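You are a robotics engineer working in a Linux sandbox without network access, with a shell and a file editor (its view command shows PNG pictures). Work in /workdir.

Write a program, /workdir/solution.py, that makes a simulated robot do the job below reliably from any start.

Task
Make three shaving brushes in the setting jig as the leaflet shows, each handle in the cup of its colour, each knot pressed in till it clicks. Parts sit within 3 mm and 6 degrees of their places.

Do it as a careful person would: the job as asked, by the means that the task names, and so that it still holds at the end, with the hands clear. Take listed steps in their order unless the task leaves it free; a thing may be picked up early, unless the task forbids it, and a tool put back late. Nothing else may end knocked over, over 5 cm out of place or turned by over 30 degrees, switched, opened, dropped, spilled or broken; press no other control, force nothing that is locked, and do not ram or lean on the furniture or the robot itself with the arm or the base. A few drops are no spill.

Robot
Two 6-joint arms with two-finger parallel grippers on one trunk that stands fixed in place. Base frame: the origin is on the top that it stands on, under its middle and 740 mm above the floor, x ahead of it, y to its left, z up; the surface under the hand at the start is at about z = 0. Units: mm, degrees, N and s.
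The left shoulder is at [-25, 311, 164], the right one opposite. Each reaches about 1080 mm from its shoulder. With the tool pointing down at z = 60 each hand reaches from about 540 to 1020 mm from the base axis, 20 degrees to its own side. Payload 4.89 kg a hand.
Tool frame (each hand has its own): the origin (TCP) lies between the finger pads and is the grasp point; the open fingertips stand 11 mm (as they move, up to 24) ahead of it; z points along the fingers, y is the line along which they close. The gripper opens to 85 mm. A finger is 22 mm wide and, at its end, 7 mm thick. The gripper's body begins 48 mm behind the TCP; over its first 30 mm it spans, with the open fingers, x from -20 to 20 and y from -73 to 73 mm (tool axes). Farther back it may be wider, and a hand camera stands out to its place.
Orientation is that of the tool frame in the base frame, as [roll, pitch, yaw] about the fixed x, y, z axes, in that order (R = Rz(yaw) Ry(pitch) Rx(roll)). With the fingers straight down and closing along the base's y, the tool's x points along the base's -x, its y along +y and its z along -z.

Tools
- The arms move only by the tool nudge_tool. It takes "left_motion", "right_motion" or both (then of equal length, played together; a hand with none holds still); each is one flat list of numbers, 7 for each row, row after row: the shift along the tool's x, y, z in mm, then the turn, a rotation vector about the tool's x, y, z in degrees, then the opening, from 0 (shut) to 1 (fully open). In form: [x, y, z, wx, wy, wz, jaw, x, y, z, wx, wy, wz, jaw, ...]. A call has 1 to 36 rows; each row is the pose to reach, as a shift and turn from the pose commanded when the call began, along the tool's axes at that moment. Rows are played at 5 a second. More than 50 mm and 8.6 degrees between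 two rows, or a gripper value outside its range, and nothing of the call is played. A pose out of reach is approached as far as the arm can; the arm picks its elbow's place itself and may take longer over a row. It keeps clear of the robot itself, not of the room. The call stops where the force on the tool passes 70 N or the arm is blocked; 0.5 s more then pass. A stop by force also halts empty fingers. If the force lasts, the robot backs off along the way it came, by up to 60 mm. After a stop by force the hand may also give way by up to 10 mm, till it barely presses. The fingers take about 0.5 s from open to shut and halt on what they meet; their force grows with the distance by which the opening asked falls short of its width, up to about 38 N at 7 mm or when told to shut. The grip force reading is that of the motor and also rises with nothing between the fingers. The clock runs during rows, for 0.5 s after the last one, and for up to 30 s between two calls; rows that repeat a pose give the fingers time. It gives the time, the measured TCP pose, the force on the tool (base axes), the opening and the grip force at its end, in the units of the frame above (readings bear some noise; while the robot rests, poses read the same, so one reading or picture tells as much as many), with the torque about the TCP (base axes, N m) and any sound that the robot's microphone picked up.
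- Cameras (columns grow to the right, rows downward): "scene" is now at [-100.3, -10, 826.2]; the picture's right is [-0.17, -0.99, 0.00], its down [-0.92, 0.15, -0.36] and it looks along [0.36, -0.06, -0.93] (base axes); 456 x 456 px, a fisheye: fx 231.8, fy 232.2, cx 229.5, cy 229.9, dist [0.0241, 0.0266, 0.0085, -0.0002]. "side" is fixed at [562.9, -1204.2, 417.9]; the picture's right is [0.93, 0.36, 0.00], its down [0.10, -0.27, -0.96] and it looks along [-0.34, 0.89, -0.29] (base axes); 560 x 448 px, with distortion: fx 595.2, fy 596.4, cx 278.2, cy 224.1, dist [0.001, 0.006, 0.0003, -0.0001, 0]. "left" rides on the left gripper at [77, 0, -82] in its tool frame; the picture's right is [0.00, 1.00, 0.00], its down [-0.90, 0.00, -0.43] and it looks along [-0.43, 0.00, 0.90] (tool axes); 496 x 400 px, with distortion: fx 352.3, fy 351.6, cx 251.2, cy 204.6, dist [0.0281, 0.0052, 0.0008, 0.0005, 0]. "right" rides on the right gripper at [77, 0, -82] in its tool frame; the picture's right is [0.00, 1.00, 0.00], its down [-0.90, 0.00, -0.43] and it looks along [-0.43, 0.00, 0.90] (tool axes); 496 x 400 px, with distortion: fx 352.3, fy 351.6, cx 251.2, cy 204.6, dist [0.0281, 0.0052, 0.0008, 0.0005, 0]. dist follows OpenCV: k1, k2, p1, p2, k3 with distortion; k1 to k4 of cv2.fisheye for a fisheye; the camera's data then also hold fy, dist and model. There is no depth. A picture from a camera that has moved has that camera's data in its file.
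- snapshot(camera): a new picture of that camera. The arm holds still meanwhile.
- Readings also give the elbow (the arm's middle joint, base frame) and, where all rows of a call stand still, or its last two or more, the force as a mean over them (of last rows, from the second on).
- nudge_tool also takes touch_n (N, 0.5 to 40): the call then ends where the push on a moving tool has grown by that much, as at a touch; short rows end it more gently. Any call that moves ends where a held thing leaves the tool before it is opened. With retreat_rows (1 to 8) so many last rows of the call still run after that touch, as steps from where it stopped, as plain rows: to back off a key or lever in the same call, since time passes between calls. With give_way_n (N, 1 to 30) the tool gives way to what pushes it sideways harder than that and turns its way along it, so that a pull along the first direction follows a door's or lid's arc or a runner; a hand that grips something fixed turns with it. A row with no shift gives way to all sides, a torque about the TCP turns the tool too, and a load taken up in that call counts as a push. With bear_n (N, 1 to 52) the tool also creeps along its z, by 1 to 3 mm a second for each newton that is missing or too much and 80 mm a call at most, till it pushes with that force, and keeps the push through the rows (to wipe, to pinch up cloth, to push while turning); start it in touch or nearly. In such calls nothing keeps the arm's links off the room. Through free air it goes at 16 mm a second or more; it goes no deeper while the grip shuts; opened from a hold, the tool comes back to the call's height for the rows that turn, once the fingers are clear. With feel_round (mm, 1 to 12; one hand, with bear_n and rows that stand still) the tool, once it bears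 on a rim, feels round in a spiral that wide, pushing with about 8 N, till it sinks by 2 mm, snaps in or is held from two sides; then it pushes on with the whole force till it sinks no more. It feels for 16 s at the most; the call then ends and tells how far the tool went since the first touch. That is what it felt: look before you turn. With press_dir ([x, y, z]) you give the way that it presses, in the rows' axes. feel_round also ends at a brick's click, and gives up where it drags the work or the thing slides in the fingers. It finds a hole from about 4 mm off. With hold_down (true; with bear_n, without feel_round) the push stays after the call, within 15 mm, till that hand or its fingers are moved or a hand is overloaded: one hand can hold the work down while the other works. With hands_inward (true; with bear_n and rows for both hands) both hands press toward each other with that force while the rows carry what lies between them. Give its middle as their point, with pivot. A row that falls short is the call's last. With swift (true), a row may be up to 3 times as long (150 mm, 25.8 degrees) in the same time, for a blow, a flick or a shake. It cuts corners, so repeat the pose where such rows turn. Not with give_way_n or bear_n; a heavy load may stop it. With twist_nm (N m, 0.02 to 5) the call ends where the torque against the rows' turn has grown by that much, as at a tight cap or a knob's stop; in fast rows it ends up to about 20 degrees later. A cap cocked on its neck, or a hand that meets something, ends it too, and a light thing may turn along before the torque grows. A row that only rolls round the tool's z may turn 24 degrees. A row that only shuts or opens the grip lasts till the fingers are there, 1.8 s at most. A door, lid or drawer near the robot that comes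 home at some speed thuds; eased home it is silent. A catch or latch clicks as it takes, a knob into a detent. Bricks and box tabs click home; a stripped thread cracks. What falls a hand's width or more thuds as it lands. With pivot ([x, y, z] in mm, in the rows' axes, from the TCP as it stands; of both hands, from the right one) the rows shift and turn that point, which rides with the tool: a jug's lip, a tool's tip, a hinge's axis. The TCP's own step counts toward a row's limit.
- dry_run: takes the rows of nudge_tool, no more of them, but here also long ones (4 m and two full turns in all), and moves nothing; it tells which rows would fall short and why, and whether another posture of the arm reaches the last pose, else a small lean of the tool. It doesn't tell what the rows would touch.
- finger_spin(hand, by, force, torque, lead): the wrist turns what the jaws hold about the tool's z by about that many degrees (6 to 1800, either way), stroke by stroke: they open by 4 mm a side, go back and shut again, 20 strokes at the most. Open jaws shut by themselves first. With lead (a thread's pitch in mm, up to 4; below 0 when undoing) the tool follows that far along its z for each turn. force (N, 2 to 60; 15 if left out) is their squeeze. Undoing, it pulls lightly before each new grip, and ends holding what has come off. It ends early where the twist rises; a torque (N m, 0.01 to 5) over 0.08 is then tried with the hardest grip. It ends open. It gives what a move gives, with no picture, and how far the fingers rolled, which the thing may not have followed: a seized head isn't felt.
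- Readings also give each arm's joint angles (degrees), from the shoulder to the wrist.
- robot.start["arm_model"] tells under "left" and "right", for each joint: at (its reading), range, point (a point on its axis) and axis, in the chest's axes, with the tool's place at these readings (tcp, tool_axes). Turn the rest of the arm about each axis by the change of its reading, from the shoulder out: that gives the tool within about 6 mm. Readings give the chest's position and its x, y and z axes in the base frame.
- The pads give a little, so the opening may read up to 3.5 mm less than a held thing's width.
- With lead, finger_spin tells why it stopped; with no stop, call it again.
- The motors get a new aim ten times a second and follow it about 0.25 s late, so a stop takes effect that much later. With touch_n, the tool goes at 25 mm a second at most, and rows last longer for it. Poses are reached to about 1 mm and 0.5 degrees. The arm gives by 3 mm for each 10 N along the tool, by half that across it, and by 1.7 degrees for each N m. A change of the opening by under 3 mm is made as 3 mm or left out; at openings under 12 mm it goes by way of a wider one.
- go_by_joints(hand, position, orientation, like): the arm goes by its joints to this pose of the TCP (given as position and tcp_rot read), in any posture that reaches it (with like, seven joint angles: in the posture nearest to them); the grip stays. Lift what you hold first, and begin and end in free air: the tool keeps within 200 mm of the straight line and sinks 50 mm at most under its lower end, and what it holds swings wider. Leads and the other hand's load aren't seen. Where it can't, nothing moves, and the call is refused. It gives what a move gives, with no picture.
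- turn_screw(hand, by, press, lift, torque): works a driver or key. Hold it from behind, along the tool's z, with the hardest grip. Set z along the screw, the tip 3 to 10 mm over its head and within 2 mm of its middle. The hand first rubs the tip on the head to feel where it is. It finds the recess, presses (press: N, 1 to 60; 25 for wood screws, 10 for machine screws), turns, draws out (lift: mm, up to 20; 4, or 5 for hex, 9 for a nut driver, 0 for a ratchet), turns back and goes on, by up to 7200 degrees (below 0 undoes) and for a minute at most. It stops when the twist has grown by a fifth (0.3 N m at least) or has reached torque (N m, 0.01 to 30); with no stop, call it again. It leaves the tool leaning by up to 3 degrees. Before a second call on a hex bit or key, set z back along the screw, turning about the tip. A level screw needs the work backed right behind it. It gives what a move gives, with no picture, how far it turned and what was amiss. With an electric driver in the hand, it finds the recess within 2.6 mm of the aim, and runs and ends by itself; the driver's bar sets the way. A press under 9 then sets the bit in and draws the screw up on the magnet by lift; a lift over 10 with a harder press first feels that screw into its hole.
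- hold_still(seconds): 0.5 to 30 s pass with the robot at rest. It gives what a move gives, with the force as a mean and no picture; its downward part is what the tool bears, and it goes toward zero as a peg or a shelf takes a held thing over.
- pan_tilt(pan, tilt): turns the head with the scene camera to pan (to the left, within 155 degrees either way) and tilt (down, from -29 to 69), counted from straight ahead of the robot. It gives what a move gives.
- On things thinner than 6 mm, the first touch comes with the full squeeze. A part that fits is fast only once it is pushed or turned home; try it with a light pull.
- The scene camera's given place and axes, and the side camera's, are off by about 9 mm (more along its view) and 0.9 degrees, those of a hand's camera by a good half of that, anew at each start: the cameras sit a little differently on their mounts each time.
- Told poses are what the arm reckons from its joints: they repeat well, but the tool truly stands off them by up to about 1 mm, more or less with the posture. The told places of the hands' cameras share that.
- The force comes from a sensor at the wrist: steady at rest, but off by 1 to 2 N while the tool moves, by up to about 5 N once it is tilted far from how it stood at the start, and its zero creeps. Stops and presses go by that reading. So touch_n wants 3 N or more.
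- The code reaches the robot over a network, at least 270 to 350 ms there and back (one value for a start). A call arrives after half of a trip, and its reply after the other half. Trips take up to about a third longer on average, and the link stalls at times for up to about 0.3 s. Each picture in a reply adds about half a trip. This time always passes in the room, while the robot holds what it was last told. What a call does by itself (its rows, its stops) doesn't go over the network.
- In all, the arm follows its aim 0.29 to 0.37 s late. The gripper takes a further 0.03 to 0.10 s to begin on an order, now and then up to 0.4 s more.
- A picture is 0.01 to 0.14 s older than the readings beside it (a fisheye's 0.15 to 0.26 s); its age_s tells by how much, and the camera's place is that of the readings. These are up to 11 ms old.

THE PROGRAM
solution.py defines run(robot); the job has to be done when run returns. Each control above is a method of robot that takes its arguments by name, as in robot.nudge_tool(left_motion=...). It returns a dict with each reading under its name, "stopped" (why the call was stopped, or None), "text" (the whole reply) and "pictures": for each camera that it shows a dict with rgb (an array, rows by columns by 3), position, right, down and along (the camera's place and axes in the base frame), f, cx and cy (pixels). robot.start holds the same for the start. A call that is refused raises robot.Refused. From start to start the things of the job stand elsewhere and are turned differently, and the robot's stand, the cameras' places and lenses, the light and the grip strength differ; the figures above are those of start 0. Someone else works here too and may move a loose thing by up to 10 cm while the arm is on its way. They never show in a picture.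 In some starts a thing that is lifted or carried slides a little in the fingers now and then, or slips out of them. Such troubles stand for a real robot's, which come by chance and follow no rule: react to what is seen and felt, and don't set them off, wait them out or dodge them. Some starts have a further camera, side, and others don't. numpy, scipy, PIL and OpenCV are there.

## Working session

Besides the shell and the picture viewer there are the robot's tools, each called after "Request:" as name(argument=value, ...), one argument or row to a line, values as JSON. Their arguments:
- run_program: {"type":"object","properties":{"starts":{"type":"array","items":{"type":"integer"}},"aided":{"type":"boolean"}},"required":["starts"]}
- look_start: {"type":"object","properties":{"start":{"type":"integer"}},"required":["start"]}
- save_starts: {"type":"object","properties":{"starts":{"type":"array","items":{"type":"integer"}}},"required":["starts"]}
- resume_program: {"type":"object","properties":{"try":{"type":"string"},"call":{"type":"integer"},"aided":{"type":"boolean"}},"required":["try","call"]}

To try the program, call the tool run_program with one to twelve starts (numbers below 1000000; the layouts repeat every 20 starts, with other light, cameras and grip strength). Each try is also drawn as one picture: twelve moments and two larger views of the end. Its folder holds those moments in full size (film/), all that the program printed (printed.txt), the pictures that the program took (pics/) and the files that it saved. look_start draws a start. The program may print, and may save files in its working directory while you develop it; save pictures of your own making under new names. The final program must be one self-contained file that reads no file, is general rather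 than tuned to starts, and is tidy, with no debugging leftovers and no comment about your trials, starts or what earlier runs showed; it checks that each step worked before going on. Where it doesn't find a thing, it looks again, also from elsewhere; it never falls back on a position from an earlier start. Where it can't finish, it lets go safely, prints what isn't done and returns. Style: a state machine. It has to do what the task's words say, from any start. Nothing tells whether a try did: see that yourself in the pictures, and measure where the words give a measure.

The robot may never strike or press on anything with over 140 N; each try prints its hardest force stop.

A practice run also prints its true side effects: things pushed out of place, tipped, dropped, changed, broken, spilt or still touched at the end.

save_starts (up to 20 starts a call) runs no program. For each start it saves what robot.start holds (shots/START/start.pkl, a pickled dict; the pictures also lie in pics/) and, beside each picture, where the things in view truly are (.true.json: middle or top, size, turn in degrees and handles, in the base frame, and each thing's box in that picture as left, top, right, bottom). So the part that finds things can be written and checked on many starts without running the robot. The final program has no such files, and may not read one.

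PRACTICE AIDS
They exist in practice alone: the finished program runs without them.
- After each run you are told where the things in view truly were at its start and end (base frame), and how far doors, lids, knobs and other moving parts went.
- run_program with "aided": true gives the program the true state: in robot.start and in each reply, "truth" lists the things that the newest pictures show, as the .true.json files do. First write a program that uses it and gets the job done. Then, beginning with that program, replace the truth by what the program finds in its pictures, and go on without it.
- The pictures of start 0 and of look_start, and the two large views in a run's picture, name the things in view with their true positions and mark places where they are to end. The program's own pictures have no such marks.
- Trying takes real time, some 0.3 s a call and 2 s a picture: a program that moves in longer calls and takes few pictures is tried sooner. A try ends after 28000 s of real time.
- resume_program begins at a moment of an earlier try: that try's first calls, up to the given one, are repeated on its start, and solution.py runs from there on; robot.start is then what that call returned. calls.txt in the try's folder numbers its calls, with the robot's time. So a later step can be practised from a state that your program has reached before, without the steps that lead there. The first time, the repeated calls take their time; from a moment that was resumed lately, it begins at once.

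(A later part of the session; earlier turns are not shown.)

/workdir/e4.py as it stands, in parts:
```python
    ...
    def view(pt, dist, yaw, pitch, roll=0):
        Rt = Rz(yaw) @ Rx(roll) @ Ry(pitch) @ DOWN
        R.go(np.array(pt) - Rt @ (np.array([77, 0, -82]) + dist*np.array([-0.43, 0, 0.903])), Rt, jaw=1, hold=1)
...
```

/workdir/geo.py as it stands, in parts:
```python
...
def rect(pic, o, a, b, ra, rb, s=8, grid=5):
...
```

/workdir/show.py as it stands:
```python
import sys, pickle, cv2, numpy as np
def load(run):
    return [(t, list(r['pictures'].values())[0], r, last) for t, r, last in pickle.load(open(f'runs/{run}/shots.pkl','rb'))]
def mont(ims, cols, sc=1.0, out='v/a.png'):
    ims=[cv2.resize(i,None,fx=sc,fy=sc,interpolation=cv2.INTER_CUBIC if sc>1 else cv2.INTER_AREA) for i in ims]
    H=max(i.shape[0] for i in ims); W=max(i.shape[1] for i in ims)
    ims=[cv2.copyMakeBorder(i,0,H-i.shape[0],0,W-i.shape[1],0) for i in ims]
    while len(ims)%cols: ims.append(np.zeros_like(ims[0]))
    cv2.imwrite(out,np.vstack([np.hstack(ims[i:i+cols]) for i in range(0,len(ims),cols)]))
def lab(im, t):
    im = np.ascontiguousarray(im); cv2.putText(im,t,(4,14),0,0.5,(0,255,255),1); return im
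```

View /workdir/v/a.png

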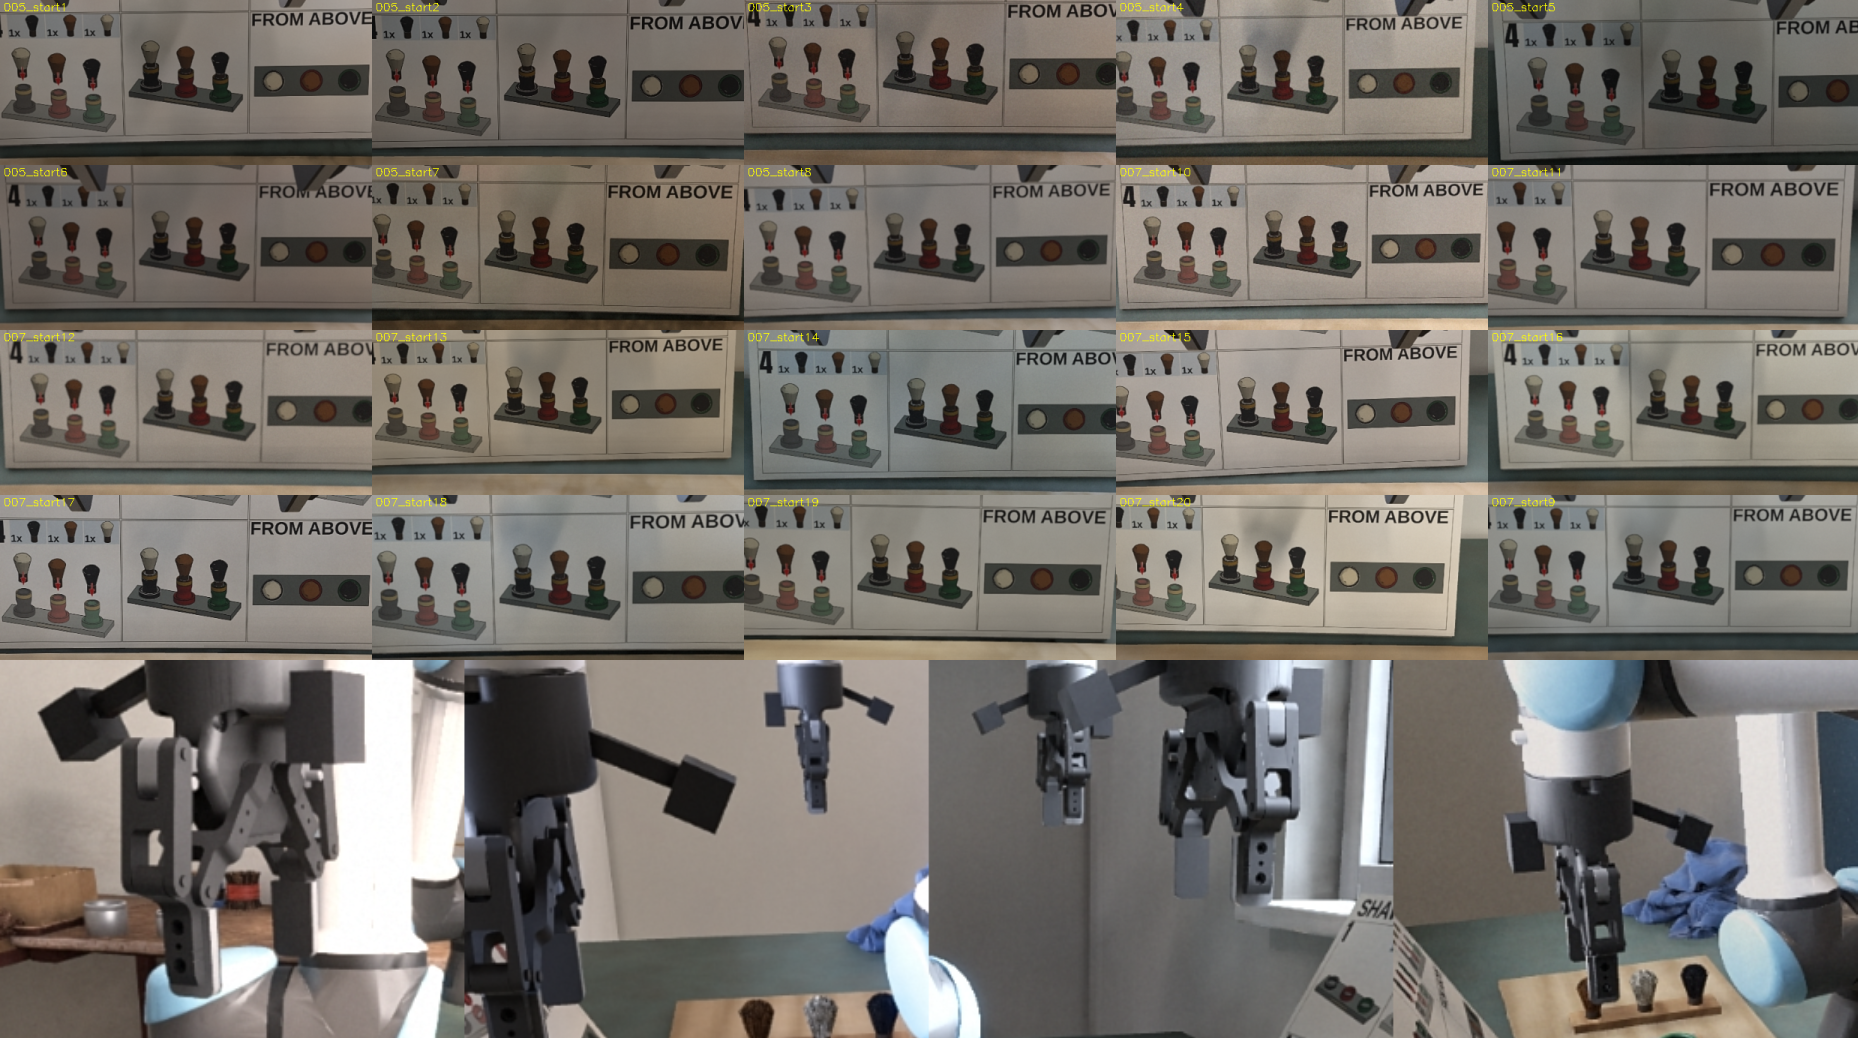

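```bash
mkdir -p /workdir/dev; cd /workdir
cat > dev/vis0.py <<'E'
import numpy as np, cv2
from scipy.spatial.transform import Rotation
from scipy.optimize import least_squares
UP = np.array([0.0, 0.0, 1.0])
def unit(v): return v / np.maximum(np.linalg.norm(v, axis=-1, keepdims=True), 1e-9)
def across(axis):
    a = unit(np.cross([0.0, 1.0, 0.0] if abs(axis[1]) < 0.9 else [1.0, 0.0, 0.0], axis))
    return a, np.cross(axis, a)
class View:
    def __init__(self, pic, mount=np.zeros(6)):
        self.pic = pic; self.rgb = pic['rgb']
        self.told = np.array(pic['position'], float), np.column_stack([pic['right'], pic['down'], pic['along']])
        self.set_mount(mount); self._t = {}
    def set_mount(self, m):
        p, A = self.told
        self.eye = p + A @ m[:3]; self.axes = A @ Rotation.from_rotvec(m[3:], degrees=True).as_matrix()
    def project(self, P):
        c = (P - self.eye) @ self.axes
        z = np.maximum(c[..., 2], 1.0); x, y = c[..., 0]/z, c[..., 1]/z
        k1, k2, p1, p2, k3 = self.pic['dist']; r2 = np.minimum(x*x+y*y, 4.0); g = 1+r2*(k1+r2*(k2+r2*k3))
        return np.stack([self.pic['f']*(x*g+2*p1*x*y+p2*(r2+2*x*x))+self.pic['cx'], self.pic['fy']*(y*g+p1*(r2+2*y*y)+2*p2*x*y)+self.pic['cy']], -1)
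    def tensor(self, blur):
        if blur not in self._t:
            im = cv2.GaussianBlur(np.sqrt(self.rgb.astype(np.float32) / 255), (0, 0), blur)
            im = im + 1.5*(im - im.mean(2, keepdims=True))
            gx, gy = cv2.Sobel(im, -1, 1, 0)/8, cv2.Sobel(im, -1, 0, 1)/8
            self._t[blur] = np.dstack([(gx*gx).sum(2), (gx*gy).sum(2), (gy*gy).sum(2)])
        return self._t[blur]
def sample(im, uv):
    m = np.asarray(uv, np.float32); sh = m.shape[:-1]; m = m.reshape(-1, sh[-1], 2) if m.ndim > 2 else m[None]
    return cv2.remap(im, m, None, cv2.INTER_LINEAR, borderMode=cv2.BORDER_CONSTANT).reshape(*sh, *im.shape[2:])
class Shape:
    def __init__(self, outer, inner, rims):
        self.outer, self.inner, self.rims = np.array(outer, float), np.array(inner, float), rims
    def inside(self, r, h, m=0.35):
        return (h > m) & (h < self.outer[-1, 1]-m) & (r < np.interp(h, self.outer[:, 1], self.outer[:, 0])-m) & (r > np.interp(h, self.inner[:, 1], self.inner[:, 0], left=-1)+m)
    def hides(self, foot, axis, P, eye):
        d = unit(eye - P)[:, None]; Q = P[:, None] + d*np.r_[np.arange(0.8, 8, 0.8), np.arange(8, 90, 1.5)][:, None] - foot
        h = Q @ axis
        return self.inside(np.sqrt(np.maximum((Q*Q).sum(-1) - h*h, 0)), h).any(1)
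    def outline(self, foot, axis, eye, step=2.0):
        a, b = across(axis); P, T = [], []
        for r, h in self.rims:
            t = np.linspace(0, 2*np.pi, int(2*np.pi*r/step), endpoint=False)[:, None]
            P.append(foot + h*axis + r*(np.cos(t)*a+np.sin(t)*b)); T.append(np.cos(t)*b-np.sin(t)*a)
        e = eye - foot; eh = e @ axis; er = e - eh*axis; D = np.linalg.norm(er); u = er/max(D, 1e-6); v = np.cross(axis, u)
        for (r0, h0), (r1, h1) in zip(self.outer, self.outer[1:]):
            n = int(round(np.hypot(r1-r0, h1-h0)/step))
            if h1 - h0 < 1.5 or not n: continue
            k = ((np.arange(n)+.5)/n)[:, None]; r, h = r0+k*(r1-r0), h0+k*(h1-h0); s = (r1-r0)/(h1-h0)
            c = (r + s*(eh-h))/max(D, 1e-6)
            if np.abs(c).max() >= 1: continue
            for side in (-1, 1):
                rad = c*u + side*np.sqrt(1-c*c)*v
                P.append(foot + h*axis + r*rad); T.append(unit(axis + s*rad))
        P, T = np.vstack(P), np.vstack(T); k = ~self.hides(foot, axis, P, eye)
        return P[k], T[k]
def normals(view, P, T):
    uv = view.project(P); t = unit(view.project(P + 0.2*T) - uv)
    return uv, np.stack([-t[:, 1], t[:, 0]], -1)
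def strength(view, uv, n, offs, blur):
    J = sample(view.tensor(blur), uv[:, None] + offs[:, None]*n[:, None])
    nx, ny = n[:, :1], n[:, 1:]
    along = J[..., 0]*nx*nx + 2*J[..., 1]*nx*ny + J[..., 2]*ny*ny
    return np.sqrt(np.maximum(2*along - J[..., 0] - J[..., 2], 0))
def offsets(view, uv, n, reach, blur=0.8):
    offs = np.arange(-reach-1, reach+1.01, 0.5)
    E = strength(view, uv, n, offs, blur)
    peak = np.zeros_like(E); peak[:, 1:-1] = E[:, 1:-1]*(E[:, 1:-1] >= E[:, :-2])*(E[:, 1:-1] > E[:, 2:])
    k = np.clip((peak*np.exp(-0.5*(offs/reach*1.2)**2)).argmax(1), 1, len(offs)-2); i = np.arange(len(k))
    l, m, r = E[i, k-1], E[i, k], E[i, k+1]
    d = offs[k] + 0.25*np.clip((l-r)/np.minimum(l-2*m+r, -1e-9), -1, 1)
    w = peak[i, k]**2/(peak[i, k]**2 + 0.03**2)
    return d, w
def fit(view, shape, foot, axis=UP, dof=np.eye(3)[:2], reaches=(8, 6, 4, 3, 2, 2), blur=0.8):
    foot = np.array(foot, float)
    for reach in reaches:
        P, T = shape.outline(foot, axis, view.eye); uv, n = normals(view, P, T)
        d, w = offsets(view, uv, n, reach, blur)
        J = np.stack([((view.project(P + 0.1*m) - uv)*n).sum(1)*10 for m in dof], 1)
        x = np.zeros(len(dof))
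        for _ in range(4):
            W = w/(1 + ((d - J @ x)/(reach/3))**2)
            x = np.linalg.solve(J.T @ (J*W[:, None]) + 1e-3*np.eye(len(dof)), J.T @ (W*d))
        foot = foot + x @ dof
    return foot, W.mean()
CUP = Shape([(24, 0), (24, 12)], [(18, 0), (18, 10.5), (19.5, 12)], [(24, 0), (24, 12), (18, 0), (18, 10.5)])
E
cat > dev/data.py <<'E'
import sys, glob, pickle, numpy as np, cv2
sys.path.insert(0, '/workdir')
from show import mont, lab
RUNS = [r.split('/')[-1] for r in sorted(glob.glob('/workdir/runs/005_*') + glob.glob('/workdir/runs/007_*'))]
def load(run):
    out = []
    for t, r, last in pickle.load(open(f'/workdir/runs/{run}/shots.pkl', 'rb')):
        T = r.get('truth'); T = T['things'] if isinstance(T, dict) else T
        out.append((t, list(r['pictures'].values())[0], T, last))
    return out
E
cat > dev/cal0.py <<'E'
from vis0 import *; from data import *
CUPS = np.array([[310,-300,21],[310,-380,21],[310,-460,21.]])
res = {}
for run in RUNS:
    V = [View(p) for t, p, T, l in load(run) if t == 'cal']
    m = np.zeros(6); C = CUPS.copy()
    for it in range(3):
        obs = []
        for v in V:
            v.set_mount(m)
            for i, c in enumerate(C):
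                if it == 0:
                    best = max((fit(v, CUP, c + [dx, dy, 0], reaches=(6,4,3)) for dx in (-5,0,5) for dy in (-5,0,5)), key=lambda r: r[1]); c = best[0]
                f, q = fit(v, CUP, c, reaches=(3,2,2)); obs.append((v, i, v.project(f + [0,0,8]), q))
        def r(x):
            for v in V: v.set_mount(x[:6])
            return np.r_[np.concatenate([v.project(np.r_[x[6+2*i:8+2*i], x[12]+8]) - uv for v, i, uv, q in obs]), x[:3]/20, x[3:6]/2]
        s = least_squares(r, np.r_[m, C[:, :2].ravel(), C[0, 2]], loss='soft_l1')
        m = s.x[:6]; C = np.c_[s.x[6:12].reshape(3, 2), [s.x[12]]*3]
    res[run] = (m, C)
    print(run, np.round(m, 2), np.round((C-CUPS)[:, :2].ravel(), 1), round(C[0, 2], 2), 'rms', np.round(np.sqrt((s.fun[:-6]**2).mean()), 2), 'q', np.round(min(o[3] for o in obs), 2))
pickle.dump(res, open('cal.pkl', 'wb'))
E
cd dev; time python3 cal0.py
```

```text
005_start1 [ -1.66  -2.18 -10.25  -0.42  -0.53   0.27] [ 1.7  7.1  1.4  1.1  0.6 -4.1] 20.22 rms 0.65 q 0.23
005_start2 [-1.34 -2.24  7.04 -0.21  0.22 -0.67] [-0.6 -0.5 -0.1 -0.6  0.5 -0.6] 21.74 rms 0.3 q 0.35
005_start3 [ 2.   -7.49 -2.92  0.3  -0.05  0.23] [ 1.3  5.5  0.5  1.  -0.2 -3.6] 16.87 rms 0.71 q 0.23
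005_start4 [ 6.05  1.38 17.85 -0.07 -1.2  -1.57] [ 0.2 -6.2  3.2  2.4  5.2  8.1] 24.59 rms 0.66 q 0.17
005_start5 [-2.68  3.79  8.99 -0.57 -0.79 -0.76] [ 2.5 -2.5 -1.2 -0.4 -0.2 -1.7] 21.4 rms 0.47 q 0.17
005_start6 [ 3.31  1.72  6.73 -0.45  1.08 -2.96] [-1.6 -2.5  2.3  0.3  6.5  3.7] 21.39 rms 0.64 q 0.23
005_start7 [-2.73  2.1  22.26  0.68  1.02  0.18] [ 3.4 -7.7  3.3  0.3  3.3  7.2] 21.9 rms 0.53 q 0.22
005_start8 [-0.7   0.7  -5.57  0.01 -0.08  0.05] [-1.3 -0.5 -0.7 -0.1  0.2  0.4] 21.73 rms 0.26 q 0.32
007_start10 [ 8.04 -1.86  0.43 -0.84 -1.9  -1.15] [-2.6 -4.1  1.9  2.5  3.4  4.5] 24.76 rms 0.76 q 0.21
007_start11 [ 1.42 -0.57 11.56 -0.43  0.18  0.03] [ 0.2 -0.3  0.7 -0.6  1.4 -0.9] 21.17 rms 0.16 q 0.51
007_start12 [ 2.01 -4.6   6.39 -0.44  0.29 -0.18] [0.1 1.5 0.2 1.8 0.2 2.3] 22.04 rms 0.36 q 0.34
007_start13 [-1.99 -4.27 22.85  0.35  1.7  -0.91] [-2.2 -8.8  0.1  0.7  2.6  8.6] 20.66 rms 0.83 q 0.15
007_start14 [ 0.36 -0.95 -1.17 -1.08 -0.19 -1.32] [-1.5  1.2 -0.4  1.3  0.9  1.1] 21.55 rms 0.22 q 0.35
007_start15 [ 0.02  0.3  -8.01 -0.16 -0.15 -0.34] [-1.3  0.3 -0.2  0.5  1.   0.8] 21.89 rms 0.22 q 0.36
007_start16 [ 2.2  -2.2  -4.75  0.15 -0.27  0.01] [1.7 0.7 1.3 0.4 1.5 0.1] 21.57 rms 0.3 q 0.33
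007_start17 [ 1.09 -0.75 -5.03 -0.66 -0.   -0.58] [0.2 0.  0.7 0.4 1.4 0.8] 22.23 rms 0.27 q 0.36
007_start18 [ 5.95  0.98  9.86  0.06 -0.38  0.6 ] [1.1 1.9 0.5 1.5 0.5 1.3] 21.56 rms 0.28 q 0.31
007_start19 [-2.05 -9.78  8.39 -0.81 -1.12 -1.28] [-4.1 -3.1 -1.7  0.5 -1.4  4.6] 23.46 rms 0.67 q 0.21
007_start20 [-4.78 -2.58 -4.31  0.31  0.36  0.28] [ 1.2 -0.8  0.5 -0.5 -0.1 -0.2] 21.91 rms 0.31 q 0.27
007_start9 [ 4.24 -3.52  3.09 -0.51 -0.65  0.01] [1.4 0.4 1.5 0.3 1.7 0.5] 21.68 rms 0.24 q 0.35
real	0m35.138s
user	0m34.060s
sys	0m0.666s
```

```bash
cd /workdir/dev; cat >> data.py <<'E'
def crop(view, uv, centre=None, half=50, sc=4, col=(0,255,255)):
    c = uv.mean(0) if centre is None else centre
    M = np.array([[sc, 0, sc*(half-c[0])], [0, sc, sc*(half-c[1])]], float)
    im = cv2.warpAffine(view.rgb, M, (int(2*half*sc),)*2, flags=cv2.INTER_CUBIC)[:, :, ::-1].copy()
    for q in uv @ M[:, :2].T + M[:, 2]: cv2.circle(im, (int(q[0]*4), int(q[1]*4)), 5, col, -1, cv2.LINE_AA, 2)
    return im
OUT = '/workdir/v/a.png'
E
cat > t2.py <<'E'
from vis0 import *; from data import *
res = pickle.load(open('cal.pkl','rb')); ims=[]
for run in ['007_start11', '007_start13']:
    m, C = res[run]
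    V = [View(p, m) for t, p, T, l in load(run) if t == 'cal']
    for v, c in [(V[0],C[0]),(V[4],C[1]),(V[4],C[2]),(V[5],C[2])]:
        P, T = CUP.outline(c, UP, v.eye, 3); ims.append(crop(v, v.project(P), half=58))
mont(ims, 4, 1, OUT)
E
python3 t2.py
```

```text
(no output)
```

View /workdir/v/a.png

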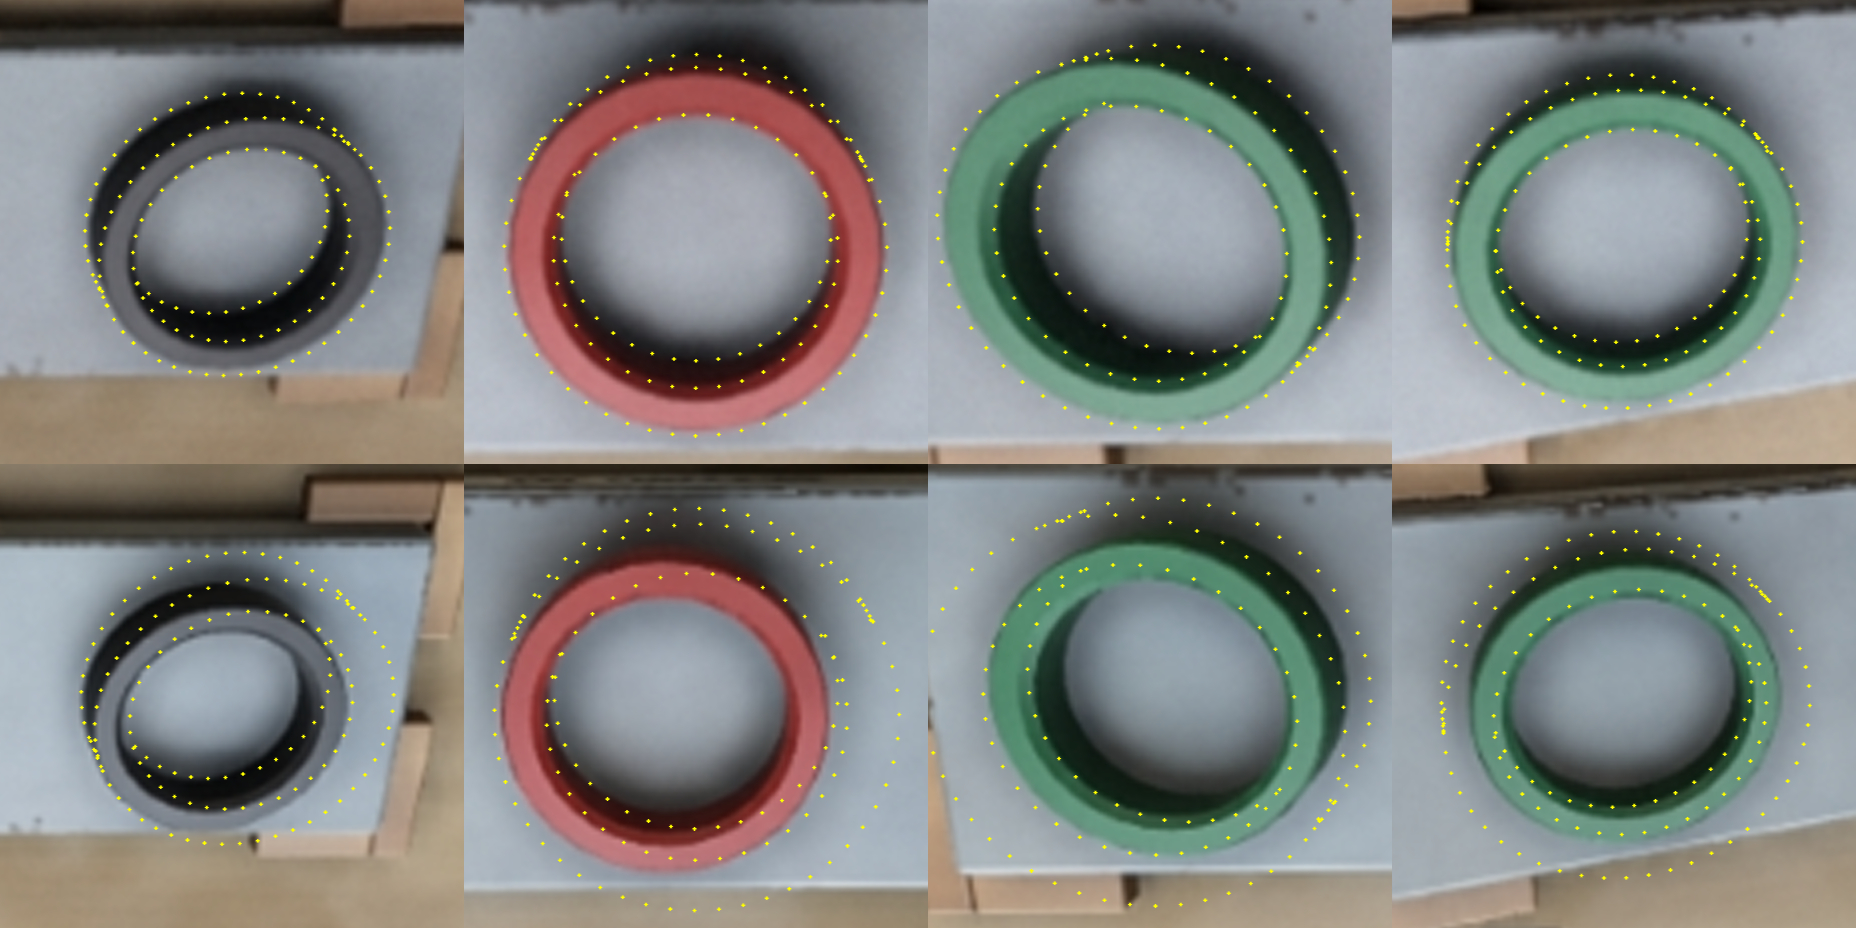

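```bash
cd /workdir/dev; cat >> vis0.py <<'E'
def orient(view, blur=1.0, eps=0.03):
    key = ('o', blur)
    if key not in view._t:
        J = view.tensor(blur); tr = J[..., 0] + J[..., 2] + eps**2
        view._t[key] = cv2.copyMakeBorder(np.dstack([(J[..., 0]-J[..., 2])/tr, 2*J[..., 1]/tr]), 200, 200, 200, 200, 0)
    return view._t[key]
def scan(view, shape, foot, axis, R):
    P, T = shape.outline(foot, axis, view.eye, 3); uv, n = normals(view, P, T); O = orient(view)
    S = np.zeros((2*R+1, 2*R+1), np.float32)
    for (u, v), (nx, ny) in zip(np.round(uv).astype(int)+200, n):
        S += O[v-R:v+R+1, u-R:u+R+1] @ np.float32([nx*nx-ny*ny, 2*nx*ny])
    j, i = np.unravel_index(S.argmax(), S.shape)
    depth = (foot - view.eye) @ view.axes[:, 2]
    return foot + view.axes @ [i-R, j-R, 0]*depth/view.pic['f'], S.max()/len(P)
CUP = Shape([(23.4, 0), (23.4, 12)], [(18, 0), (18, 10.5), (19.5, 12)], [(23.4, 0), (23.4, 12), (18, 0), (18, 10.5)])
E
cat > cal0.py <<'E'
from vis0 import *; from data import *
CUPS = np.array([[310,-300,21],[310,-380,21],[310,-460,21.]])
res = {}
for run in RUNS:
    V = [View(p) for t, p, T, l in load(run) if t == 'cal']
    m = np.zeros(6); C = CUPS.copy()
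    for it in range(2):
        obs = []
        for v in V:
            v.set_mount(m)
            for i, c in enumerate(C):
                if it == 0:
                    c, sc = max((scan(v, CUP, v.eye + (c - v.eye)*k, UP, 25) for k in (0.95, 1, 1.05)), key=lambda r: r[1])
                f, q = fit(v, CUP, c, dof=np.eye(3), reaches=(3,2,2)); obs.append((v, i, v.project(f + [0,0,10]), q, np.linalg.norm(f-v.eye)/np.linalg.norm(c-v.eye)))
        def r(x):
            for v in V: v.set_mount(x[:6])
            return np.r_[np.concatenate([v.project(np.r_[x[6+2*i:8+2*i], x[12]+10]) - uv for v, i, uv, q, _ in obs]), x[:3]/20, x[3:6]/2]
        s = least_squares(r, np.r_[m, C[:, :2].ravel(), C[0, 2]], loss='soft_l1')
        m = s.x[:6]; C = np.c_[s.x[6:12].reshape(3, 2), [s.x[12]]*3]
    res[run] = (m, C)
    print(run, np.round(m, 1), np.round((C-CUPS)[:, :2].ravel(), 1), round(C[0, 2], 2), 'rms', np.round(np.sqrt((s.fun[:-6]**2).mean()), 2), 'q', np.round(min(o[3] for o in obs), 2), np.round(np.mean([o[4] for o in obs]), 3))
pickle.dump(res, open('cal.pkl', 'wb'))
E
time python3 cal0.py
```

```text
005_start1 [-2.3 -0.4  5.2 -0.  -0.4 -0.4] [0.7 1.7 1.4 1.3 2.2 1.1] 21.43 rms 0.69 q 0.5 1.003
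005_start2 [-1.2 -1.3  6.2  0.   0.2 -0.7] [-0.9 -0.2 -0.5 -0.6  0.  -1. ] 20.77 rms 0.21 q 0.54 0.999
005_start3 [-2.2 -8.5 10.   0.1  0.8 -0.2] [0.3 1.1 0.6 0.6 0.9 0.1] 20.2 rms 0.51 q 0.52 0.998
005_start4 [ 0.7  1.  -3.  -0.1  0.1 -0.1] [1.2 0.9 1.2 0.8 1.3 0.7] 20.65 rms 0.12 q 0.48 1.006
005_start5 [-4.   3.7 12.5 -0.5 -0.5  0.3] [-0.6 -0.1 -1.1 -0.4 -1.4 -0.6] 20.32 rms 0.18 q 0.39 1.005
005_start6 [ 7.7  6.  -4.7  0.3  0.1 -0.3] [1.  0.6 1.4 0.5 2.  0.4] 20.86 rms 0.21 q 0.52 1.004
005_start7 [-0.6  0.2 -1.7  0.1  0.5 -0.1] [ 1.3  0.   1.3 -0.2  1.5 -0.4] 20.69 rms 0.15 q 0.45 1.003
005_start8 [-0.5  2.1 -7.3  0.3 -0.1  0.4] [-1.2  0.1 -1.  -0.1 -0.6 -0.2] 20.85 rms 0.24 q 0.51 1.003
007_start10 [  1.2   0.1 -10.5  -0.4  -0.3  -0.1] [-0.3  0.9  0.3  1.   1.   1.1] 20.95 rms 0.13 q 0.54 1.006
007_start11 [ 1.3 -0.6 11.6 -0.4  0.2  0.1] [ 0.4 -0.4  0.8 -0.7  1.4 -1. ] 21.04 rms 0.2 q 0.5 1.002
007_start12 [ 2.  -3.5  3.2 -0.2  0.3 -0.1] [ 0.2  2.6 -0.1  1.8 -0.2  1. ] 21.04 rms 0.29 q 0.49 0.995
007_start13 [  6.   -6.5 -11.7   0.    0.5   0.2] [ 0.4  0.5  0.   0.2 -0.2  0.1] 20.43 rms 0.44 q 0.57 1.001
007_start14 [-0.   0.4 -1.7 -0.8 -0.1 -0.6] [-0.6  1.6 -0.6  1.3 -0.3  0.9] 20.82 rms 0.2 q 0.5 1.002
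007_start15 [ 0.3  1.7 -8.8  0.1 -0.2 -0.2] [-1.4  0.7 -0.6  0.5  0.4  0.4] 20.95 rms 0.11 q 0.55 1.003
007_start16 [ 2.4 -1.8 -3.4  0.3 -0.3  0. ] [1.2 0.4 1.  0.3 1.  0.4] 20.78 rms 0.2 q 0.47 1.008
007_start17 [ 1.   0.2 -6.  -0.4  0.  -0.4] [0.2 0.5 0.4 0.5 0.9 0.4] 21.28 rms 0.22 q 0.54 1.005
007_start18 [ 5.8  1.1  9.1  0.1 -0.3  0.1] [-0.1  2.1  0.2  1.5  0.9  1. ] 21.21 rms 0.22 q 0.43 1.0
007_start19 [-10.1  -6.8  -3.1   0.4  -0.1  -0.4] [ 1.3  0.2  1.   0.   0.8 -0.1] 21.14 rms 0.2 q 0.56 1.003
007_start20 [-5.6 -1.7 -6.   0.5  0.5 -0.2] [-0.8 -0.4 -0.9 -0.8 -0.8 -0.9] 21.04 rms 0.17 q 0.55 1.003
007_start9 [ 4.1 -2.5  1.9 -0.3 -0.6 -0.2] [ 0.7  0.8  1.   0.3  1.5 -0.1] 20.82 rms 0.25 q 0.47 0.999
real	0m16.028s
user	0m15.360s
sys	0m0.524s
```

```bash
cd /workdir/dev; cat > t3.py <<'E'
from vis0 import *; from data import *
from geo import rect
res = pickle.load(open('cal.pkl','rb'))
for run in ['005_start1','005_start3','007_start13']:
    m, C = res[run]
    for t, p, T, l in load(run):
        if t != 'cal': continue
        v = View(p, m); out=[]
        for c in C:
            f, q = fit(v, CUP, c, dof=np.eye(3), reaches=(3,2,2)); out += list(v.project(f+[0,0,10]) - v.project(c+[0,0,10]))
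        print(run, np.round(out,1), p['age_s'])
def pic(v):
    p = dict(v.pic); p['position'] = v.eye; p['right'], p['down'], p['along'] = v.axes.T; return p
ims = []
for run in ['007_start15','007_start11']:
    m, C = res[run]; D = {t: View(p, m) for t, p, T, l in load(run)[::-1]}
    o = (C - [[310,-300,21],[310,-380,21],[310,-460,21.]]).mean(0)*[1,1,0]
    ims += [rect(pic(D['at green handle']), o+[320,-180,64],[0,1,0],[1,0,0],(-20,20),(-20,20),s=11,grid=2), rect(pic(D['at green handle']), o+[320,-180,53],[0,1,0],[1,0,0],(-20,20),(-20,20),s=11,grid=2),
            rect(pic(D['at brass collar']), o+[250,-105,19.5],[0,1,0],[1,0,0],(-20,20),(-20,20),s=11,grid=2), rect(pic(D['standoff red handle']), C[1]+[0,0,12],[0,1,0],[1,0,0],(-25,25),(-25,25),s=8.8,grid=2)]
mont(ims,4,1,OUT)
E
python3 t3.py
```

```text
005_start1 [0.1 0.6 0.2 0.4 0.3 0.3] 0.032
005_start1 [-0.2 -0.  -0.2  0.  -0.3  0. ] 0.017
005_start1 [ 0.1 -0.5  0.  -0.3  0.2 -0.3] 0.035
005_start1 [-0.1  0.3 -0.3  0.1 -0.2 -0.3] 0.03
005_start1 [ 0.1  0.   0.1  0.   0.  -0.2] 0.047
005_start1 [-0.1  1.3 -0.1  1.7 -0.4  1.7] 0.03
005_start1 [ 0.3 -1.7  0.1 -2.   0.3 -1.9] 0.046
005_start3 [-0.3  0.1 -0.2  0.4 -0.3  0.3] 0.038
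005_start3 [ 0.2 -0.3  0.1 -0.  -0.1 -0.2] 0.038
005_start3 [ 0.  -0.1  0.1 -0.1  0.3 -0.2] 0.023
005_start3 [ 0.1 -0.1 -0.1  0.  -0.1  0.1] 0.042
005_start3 [ 0.2 -0.1  0.1 -0.   0.1  0.1] 0.045
005_start3 [-0.2 -1.1 -0.1 -1.1 -0.2 -1. ] 0.048
005_start3 [-0.2  1.7 -0.1  1.4  0.2  1.2] 0.038
007_start13 [-0.   0.8 -0.4  0.8 -0.5  0.7] 0.064
007_start13 [-0.1 -0.  -0.2  0.2 -0.6  0.1] 0.064
007_start13 [ 0.5 -0.3  0.4 -0.6  0.5 -0.6] 0.09
007_start13 [ 0.1  0.3 -0.1  0.1 -0.1  0.1] 0.09
007_start13 [ 0.2  0.   0.1  0.1  0.3 -0.2] 0.074
007_start13 [-0.3  0.1 -0.3  0.4 -0.3  0.3] 0.081
007_start13 [ 0.1 -0.8  0.3 -0.8  0.6 -1. ] 0.065
```

View /workdir/v/a.png

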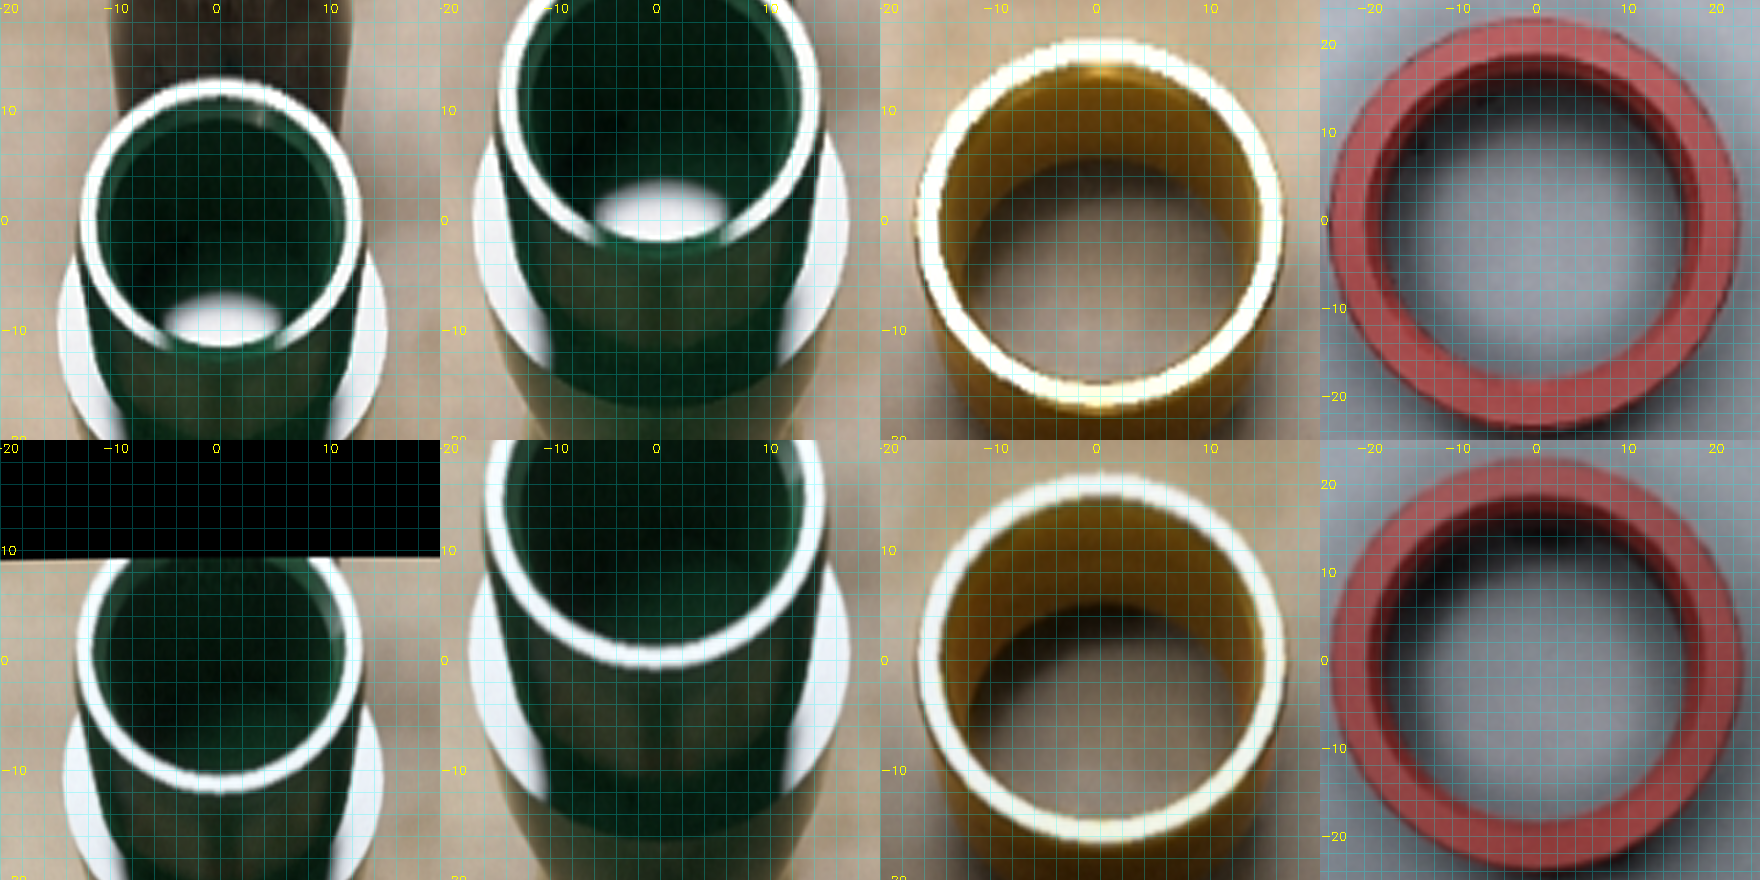

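```bash
cd /workdir/dev; cat > t4.py <<'E'
from vis0 import *; from data import *
res = pickle.load(open('cal.pkl','rb'))
HANDLE = [(17,0),(17,11),(14.8,24),(17,41),(17,44),(13.3,44.01),(13.3,55)]
KNOT = [(10,12),(10,20),(18,54),(13,62),(5,65)]
def hull(v, prof, foot):
    m = np.zeros(v.rgb.shape[:2], np.uint8); t = np.linspace(0,6.283,24)
    C = [v.project(foot + np.c_[r*np.cos(t), r*np.sin(t), 0*t+h]) for r, h in prof]
    for a, b in zip(C, C[1:]): cv2.fillConvexPoly(m, cv2.convexHull(np.round(np.vstack([a,b])).astype(np.int32)), 1)
    return m
def feats(rgb):
    im = np.log(cv2.GaussianBlur(rgb.astype(np.float32), (0,0), 1.0) + 6)
    l = im.mean(2); a = im[...,0]-im[...,1]; b = im[...,1]-im[...,2]
    wood = (a > 0.05) & (a < 0.4) & (b > 0.1) & (b < 0.65) & (l > np.log(70))
    ref = [np.median(x[wood]) for x in (l, a, b)]
    g = np.log(rgb.astype(np.float32).mean(2) + 6); hp = np.abs(g - cv2.medianBlur(g, 5))
    tex = cv2.medianBlur(cv2.blur(hp, (3,3)), 5)
    return np.dstack([l-ref[0], a-ref[1], b-ref[2], tex/np.median(tex[wood]), tex]), ref, wood.mean()
acc = {}; ims = []
for run in RUNS:
    m, C = res[run]; o = (C - [[310,-300,21],[310,-380,21],[310,-460,21.]]).mean(0)*[1,1,0]
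    S = [View(p, m) for t, p, T, l in load(run) if t == 'survey']
    F = [feats(v.rgb) for v in S]
    if run in RUNS[::3]: print(run, [np.round(np.r_[np.exp(f[1][0]), f[1][1:], f[2]],2) for f in F])
    def add(name, i, mask, er=3):
        k = cv2.erode(mask, np.ones((er,er))) > 0; acc.setdefault(name, []).append(np.percentile(F[i][0][k], [15,50,85], axis=0))
    for n, x in (('red',250),('green',320),('black',390)): add(n+' handle', 2, hull(S[2], HANDLE, o+[x,-180,9]))
    for n, x in (('black',250),('white',320),('brown',390)): add(n+' knot', 0, hull(S[0], KNOT, o+[x,-595,9]), 5)
    for n, c in zip(('black','red','green'), C): add(n+' cup', 1, hull(S[1], [(23,12),(23,12)], c) - hull(S[1], [(19,12),(19,12)], c), 1)
    for x in (250,320): add('collar', 2, hull(S[2], [(17,0),(17,10)], o+[x,-105,9]) - (hull(S[2], [(14.6,10),(14.6,10)], o+[x,-105,9]) & hull(S[2], [(14.6,0),(14.6,0)], o+[x,-105,9])), 1)
    add('jig', 1, hull(S[1], [(12,0),(12,0)], o+[310,-340,21])); add('rack', 0, hull(S[0], [(8,0),(8,0)], o+[335,-590,21]) * 0 + hull(S[0], [(8,0),(8,0)], o+[357,-595,21]),1)
    add('wood', 2, hull(S[2], [(35,0),(35,0)], o+[230,-250,9]))
    ims.append(S[2].rgb[::-1,::-1,::-1][60:340,60:340]); ims.append(S[0].rgb[::-1,::-1,::-1][60:340,180:320])
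np.set_printoptions(precision=2, suppress=True, linewidth=200)
for n, a in acc.items():
    a = np.array(a); print(f'{n:13s}', ' | '.join(f"{nm} {a[:,0,j].mean():.2f} [{a[:,1,j].min():.2f} {a[:,1,j].mean():.2f} {a[:,1,j].max():.2f}] {a[:,2,j].mean():.2f}" for j, nm in enumerate('labtT')))
mont([np.hstack(ims[i:i+2]) for i in range(0,40,2)], 5, 0.9, OUT)
E
python3 t4.py
```

```text
005_start1 [array([153.22,   0.16,   0.23,   0.62]), array([130.95,   0.16,   0.23,   0.62]), array([144.64,   0.16,   0.22,   0.63])]
005_start4 [array([131.22,   0.15,   0.19,   0.61]), array([128.33,   0.14,   0.18,   0.59]), array([127.56,   0.13,   0.17,   0.58])]
005_start7 [array([151.73,   0.19,   0.28,   0.64]), array([119.18,   0.19,   0.28,   0.58]), array([156.81,   0.18,   0.27,   0.58])]
007_start11 [array([1.7156e+02, 1.2000e-01, 1.8000e-01, 6.7000e-01]), array([1.5381e+02, 1.2000e-01, 1.9000e-01, 6.6000e-01]), array([1.5116e+02, 1.2000e-01, 1.9000e-01, 6.5000e-01])]
007_start14 [array([1.479e+02, 6.000e-02, 1.500e-01, 2.700e-01]), array([1.3069e+02, 6.0000e-02, 1.5000e-01, 2.8000e-01]), array([1.4494e+02, 6.0000e-02, 1.4000e-01, 2.2000e-01])]
007_start17 [array([1.5353e+02, 1.0000e-01, 1.5000e-01, 5.9000e-01]), array([1.6727e+02, 1.1000e-01, 1.5000e-01, 6.2000e-01]), array([1.5579e+02, 1.1000e-01, 1.5000e-01, 5.9000e-01])]
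007_start20 [array([1.7619e+02, 1.3000e-01, 1.9000e-01, 6.0000e-01]), array([1.5582e+02, 1.3000e-01, 1.9000e-01, 6.2000e-01]), array([1.5807e+02, 1.2000e-01, 1.9000e-01, 6.0000e-01])]
red handle    l -1.41 [-0.94 -0.76 -0.49] -0.48 | a 0.62 [0.83 0.93 1.04] 1.14 | b -0.09 [-0.06 -0.03 0.01] 0.02 | t 3.86 [3.45 7.79 12.45] 14.15 | T 0.02 [0.03 0.04 0.05] 0.07
green handle  l -1.50 [-1.04 -0.87 -0.63] -0.48 | a -1.00 [-0.92 -0.81 -0.69] -0.64 | b 0.12 [0.13 0.15 0.20] 0.22 | t 4.27 [5.00 11.40 16.63] 17.69 | T 0.02 [0.04 0.05 0.08] 0.08
black handle  l -1.47 [-1.48 -0.81 -0.18] -0.47 | a -0.14 [-0.14 -0.10 -0.06] 0.02 | b -0.24 [-0.24 -0.20 -0.15] 0.01 | t 3.33 [5.12 12.87 18.74] 32.50 | T 0.02 [0.03 0.06 0.10] 0.16
black knot    l -2.06 [-1.89 -1.73 -1.58] -1.28 | a -0.14 [-0.18 -0.12 -0.03] 0.03 | b -0.30 [-0.33 -0.27 -0.23] -0.11 | t 17.75 [12.89 37.42 67.76] 54.91 | T 0.08 [0.09 0.17 0.25] 0.24
white knot    l -0.69 [-0.56 -0.45 -0.36] -0.26 | a -0.09 [-0.11 -0.08 -0.05] -0.04 | b -0.13 [-0.14 -0.10 -0.08] -0.07 | t 19.96 [9.81 30.45 58.55] 42.54 | T 0.09 [0.06 0.14 0.21] 0.19
brown knot    l -1.62 [-1.48 -1.35 -1.25] -1.09 | a 0.18 [0.22 0.24 0.30] 0.30 | b 0.06 [0.12 0.15 0.24] 0.24 | t 28.47 [11.32 39.07 75.29] 52.74 | T 0.13 [0.09 0.17 0.27] 0.23
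black cup     l -0.80 [-0.86 -0.70 -0.44] -0.52 | a -0.17 [-0.20 -0.15 -0.13] -0.14 | b -0.27 [-0.31 -0.26 -0.24] -0.25 | t 2.70 [2.61 4.99 9.71] 13.68 | T 0.01 [0.01 0.03 0.04] 0.07
red cup       l -0.39 [-0.40 -0.31 -0.15] -0.21 | a 0.41 [0.54 0.60 0.68] 0.68 | b -0.22 [-0.22 -0.19 -0.17] -0.18 | t 2.11 [1.69 3.53 6.48] 6.52 | T 0.01 [0.01 0.02 0.03] 0.03
green cup     l -0.35 [-0.38 -0.27 0.02] -0.19 | a -0.65 [-0.72 -0.61 -0.53] -0.50 | b -0.03 [0.01 0.03 0.08] 0.05 | t 1.72 [1.72 3.55 6.22] 9.37 | T 0.01 [0.01 0.02 0.03] 0.05
collar        l -0.77 [-0.75 -0.58 -0.37] -0.31 | a 0.05 [0.07 0.11 0.15] 0.14 | b 0.16 [0.30 0.38 0.45] 0.52 | t 3.44 [2.46 9.00 23.88] 17.97 | T 0.02 [0.02 0.04 0.10] 0.09
jig           l 0.15 [0.07 0.17 0.37] 0.19 | a -0.18 [-0.22 -0.18 -0.16] -0.18 | b -0.25 [-0.30 -0.25 -0.22] -0.24 | t 0.61 [0.64 0.82 0.96] 1.00 | T 0.00 [0.00 0.00 0.01] 0.01
rack          l -0.58 [-0.90 -0.50 -0.20] -0.40 | a 0.11 [0.08 0.12 0.19] 0.13 | b 0.04 [-0.01 0.06 0.17] 0.08 | t 1.20 [1.12 1.61 2.49] 2.08 | T 0.01 [0.00 0.01 0.02] 0.01
wood          l 0.03 [-0.02 0.09 0.30] 0.17 | a -0.02 [-0.04 -0.01 0.00] 0.00 | b -0.02 [-0.03 -0.00 0.02] 0.01 | t 0.68 [0.75 0.87 0.96] 1.10 | T 0.00 [0.00 0.00 0.01] 0.01
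```

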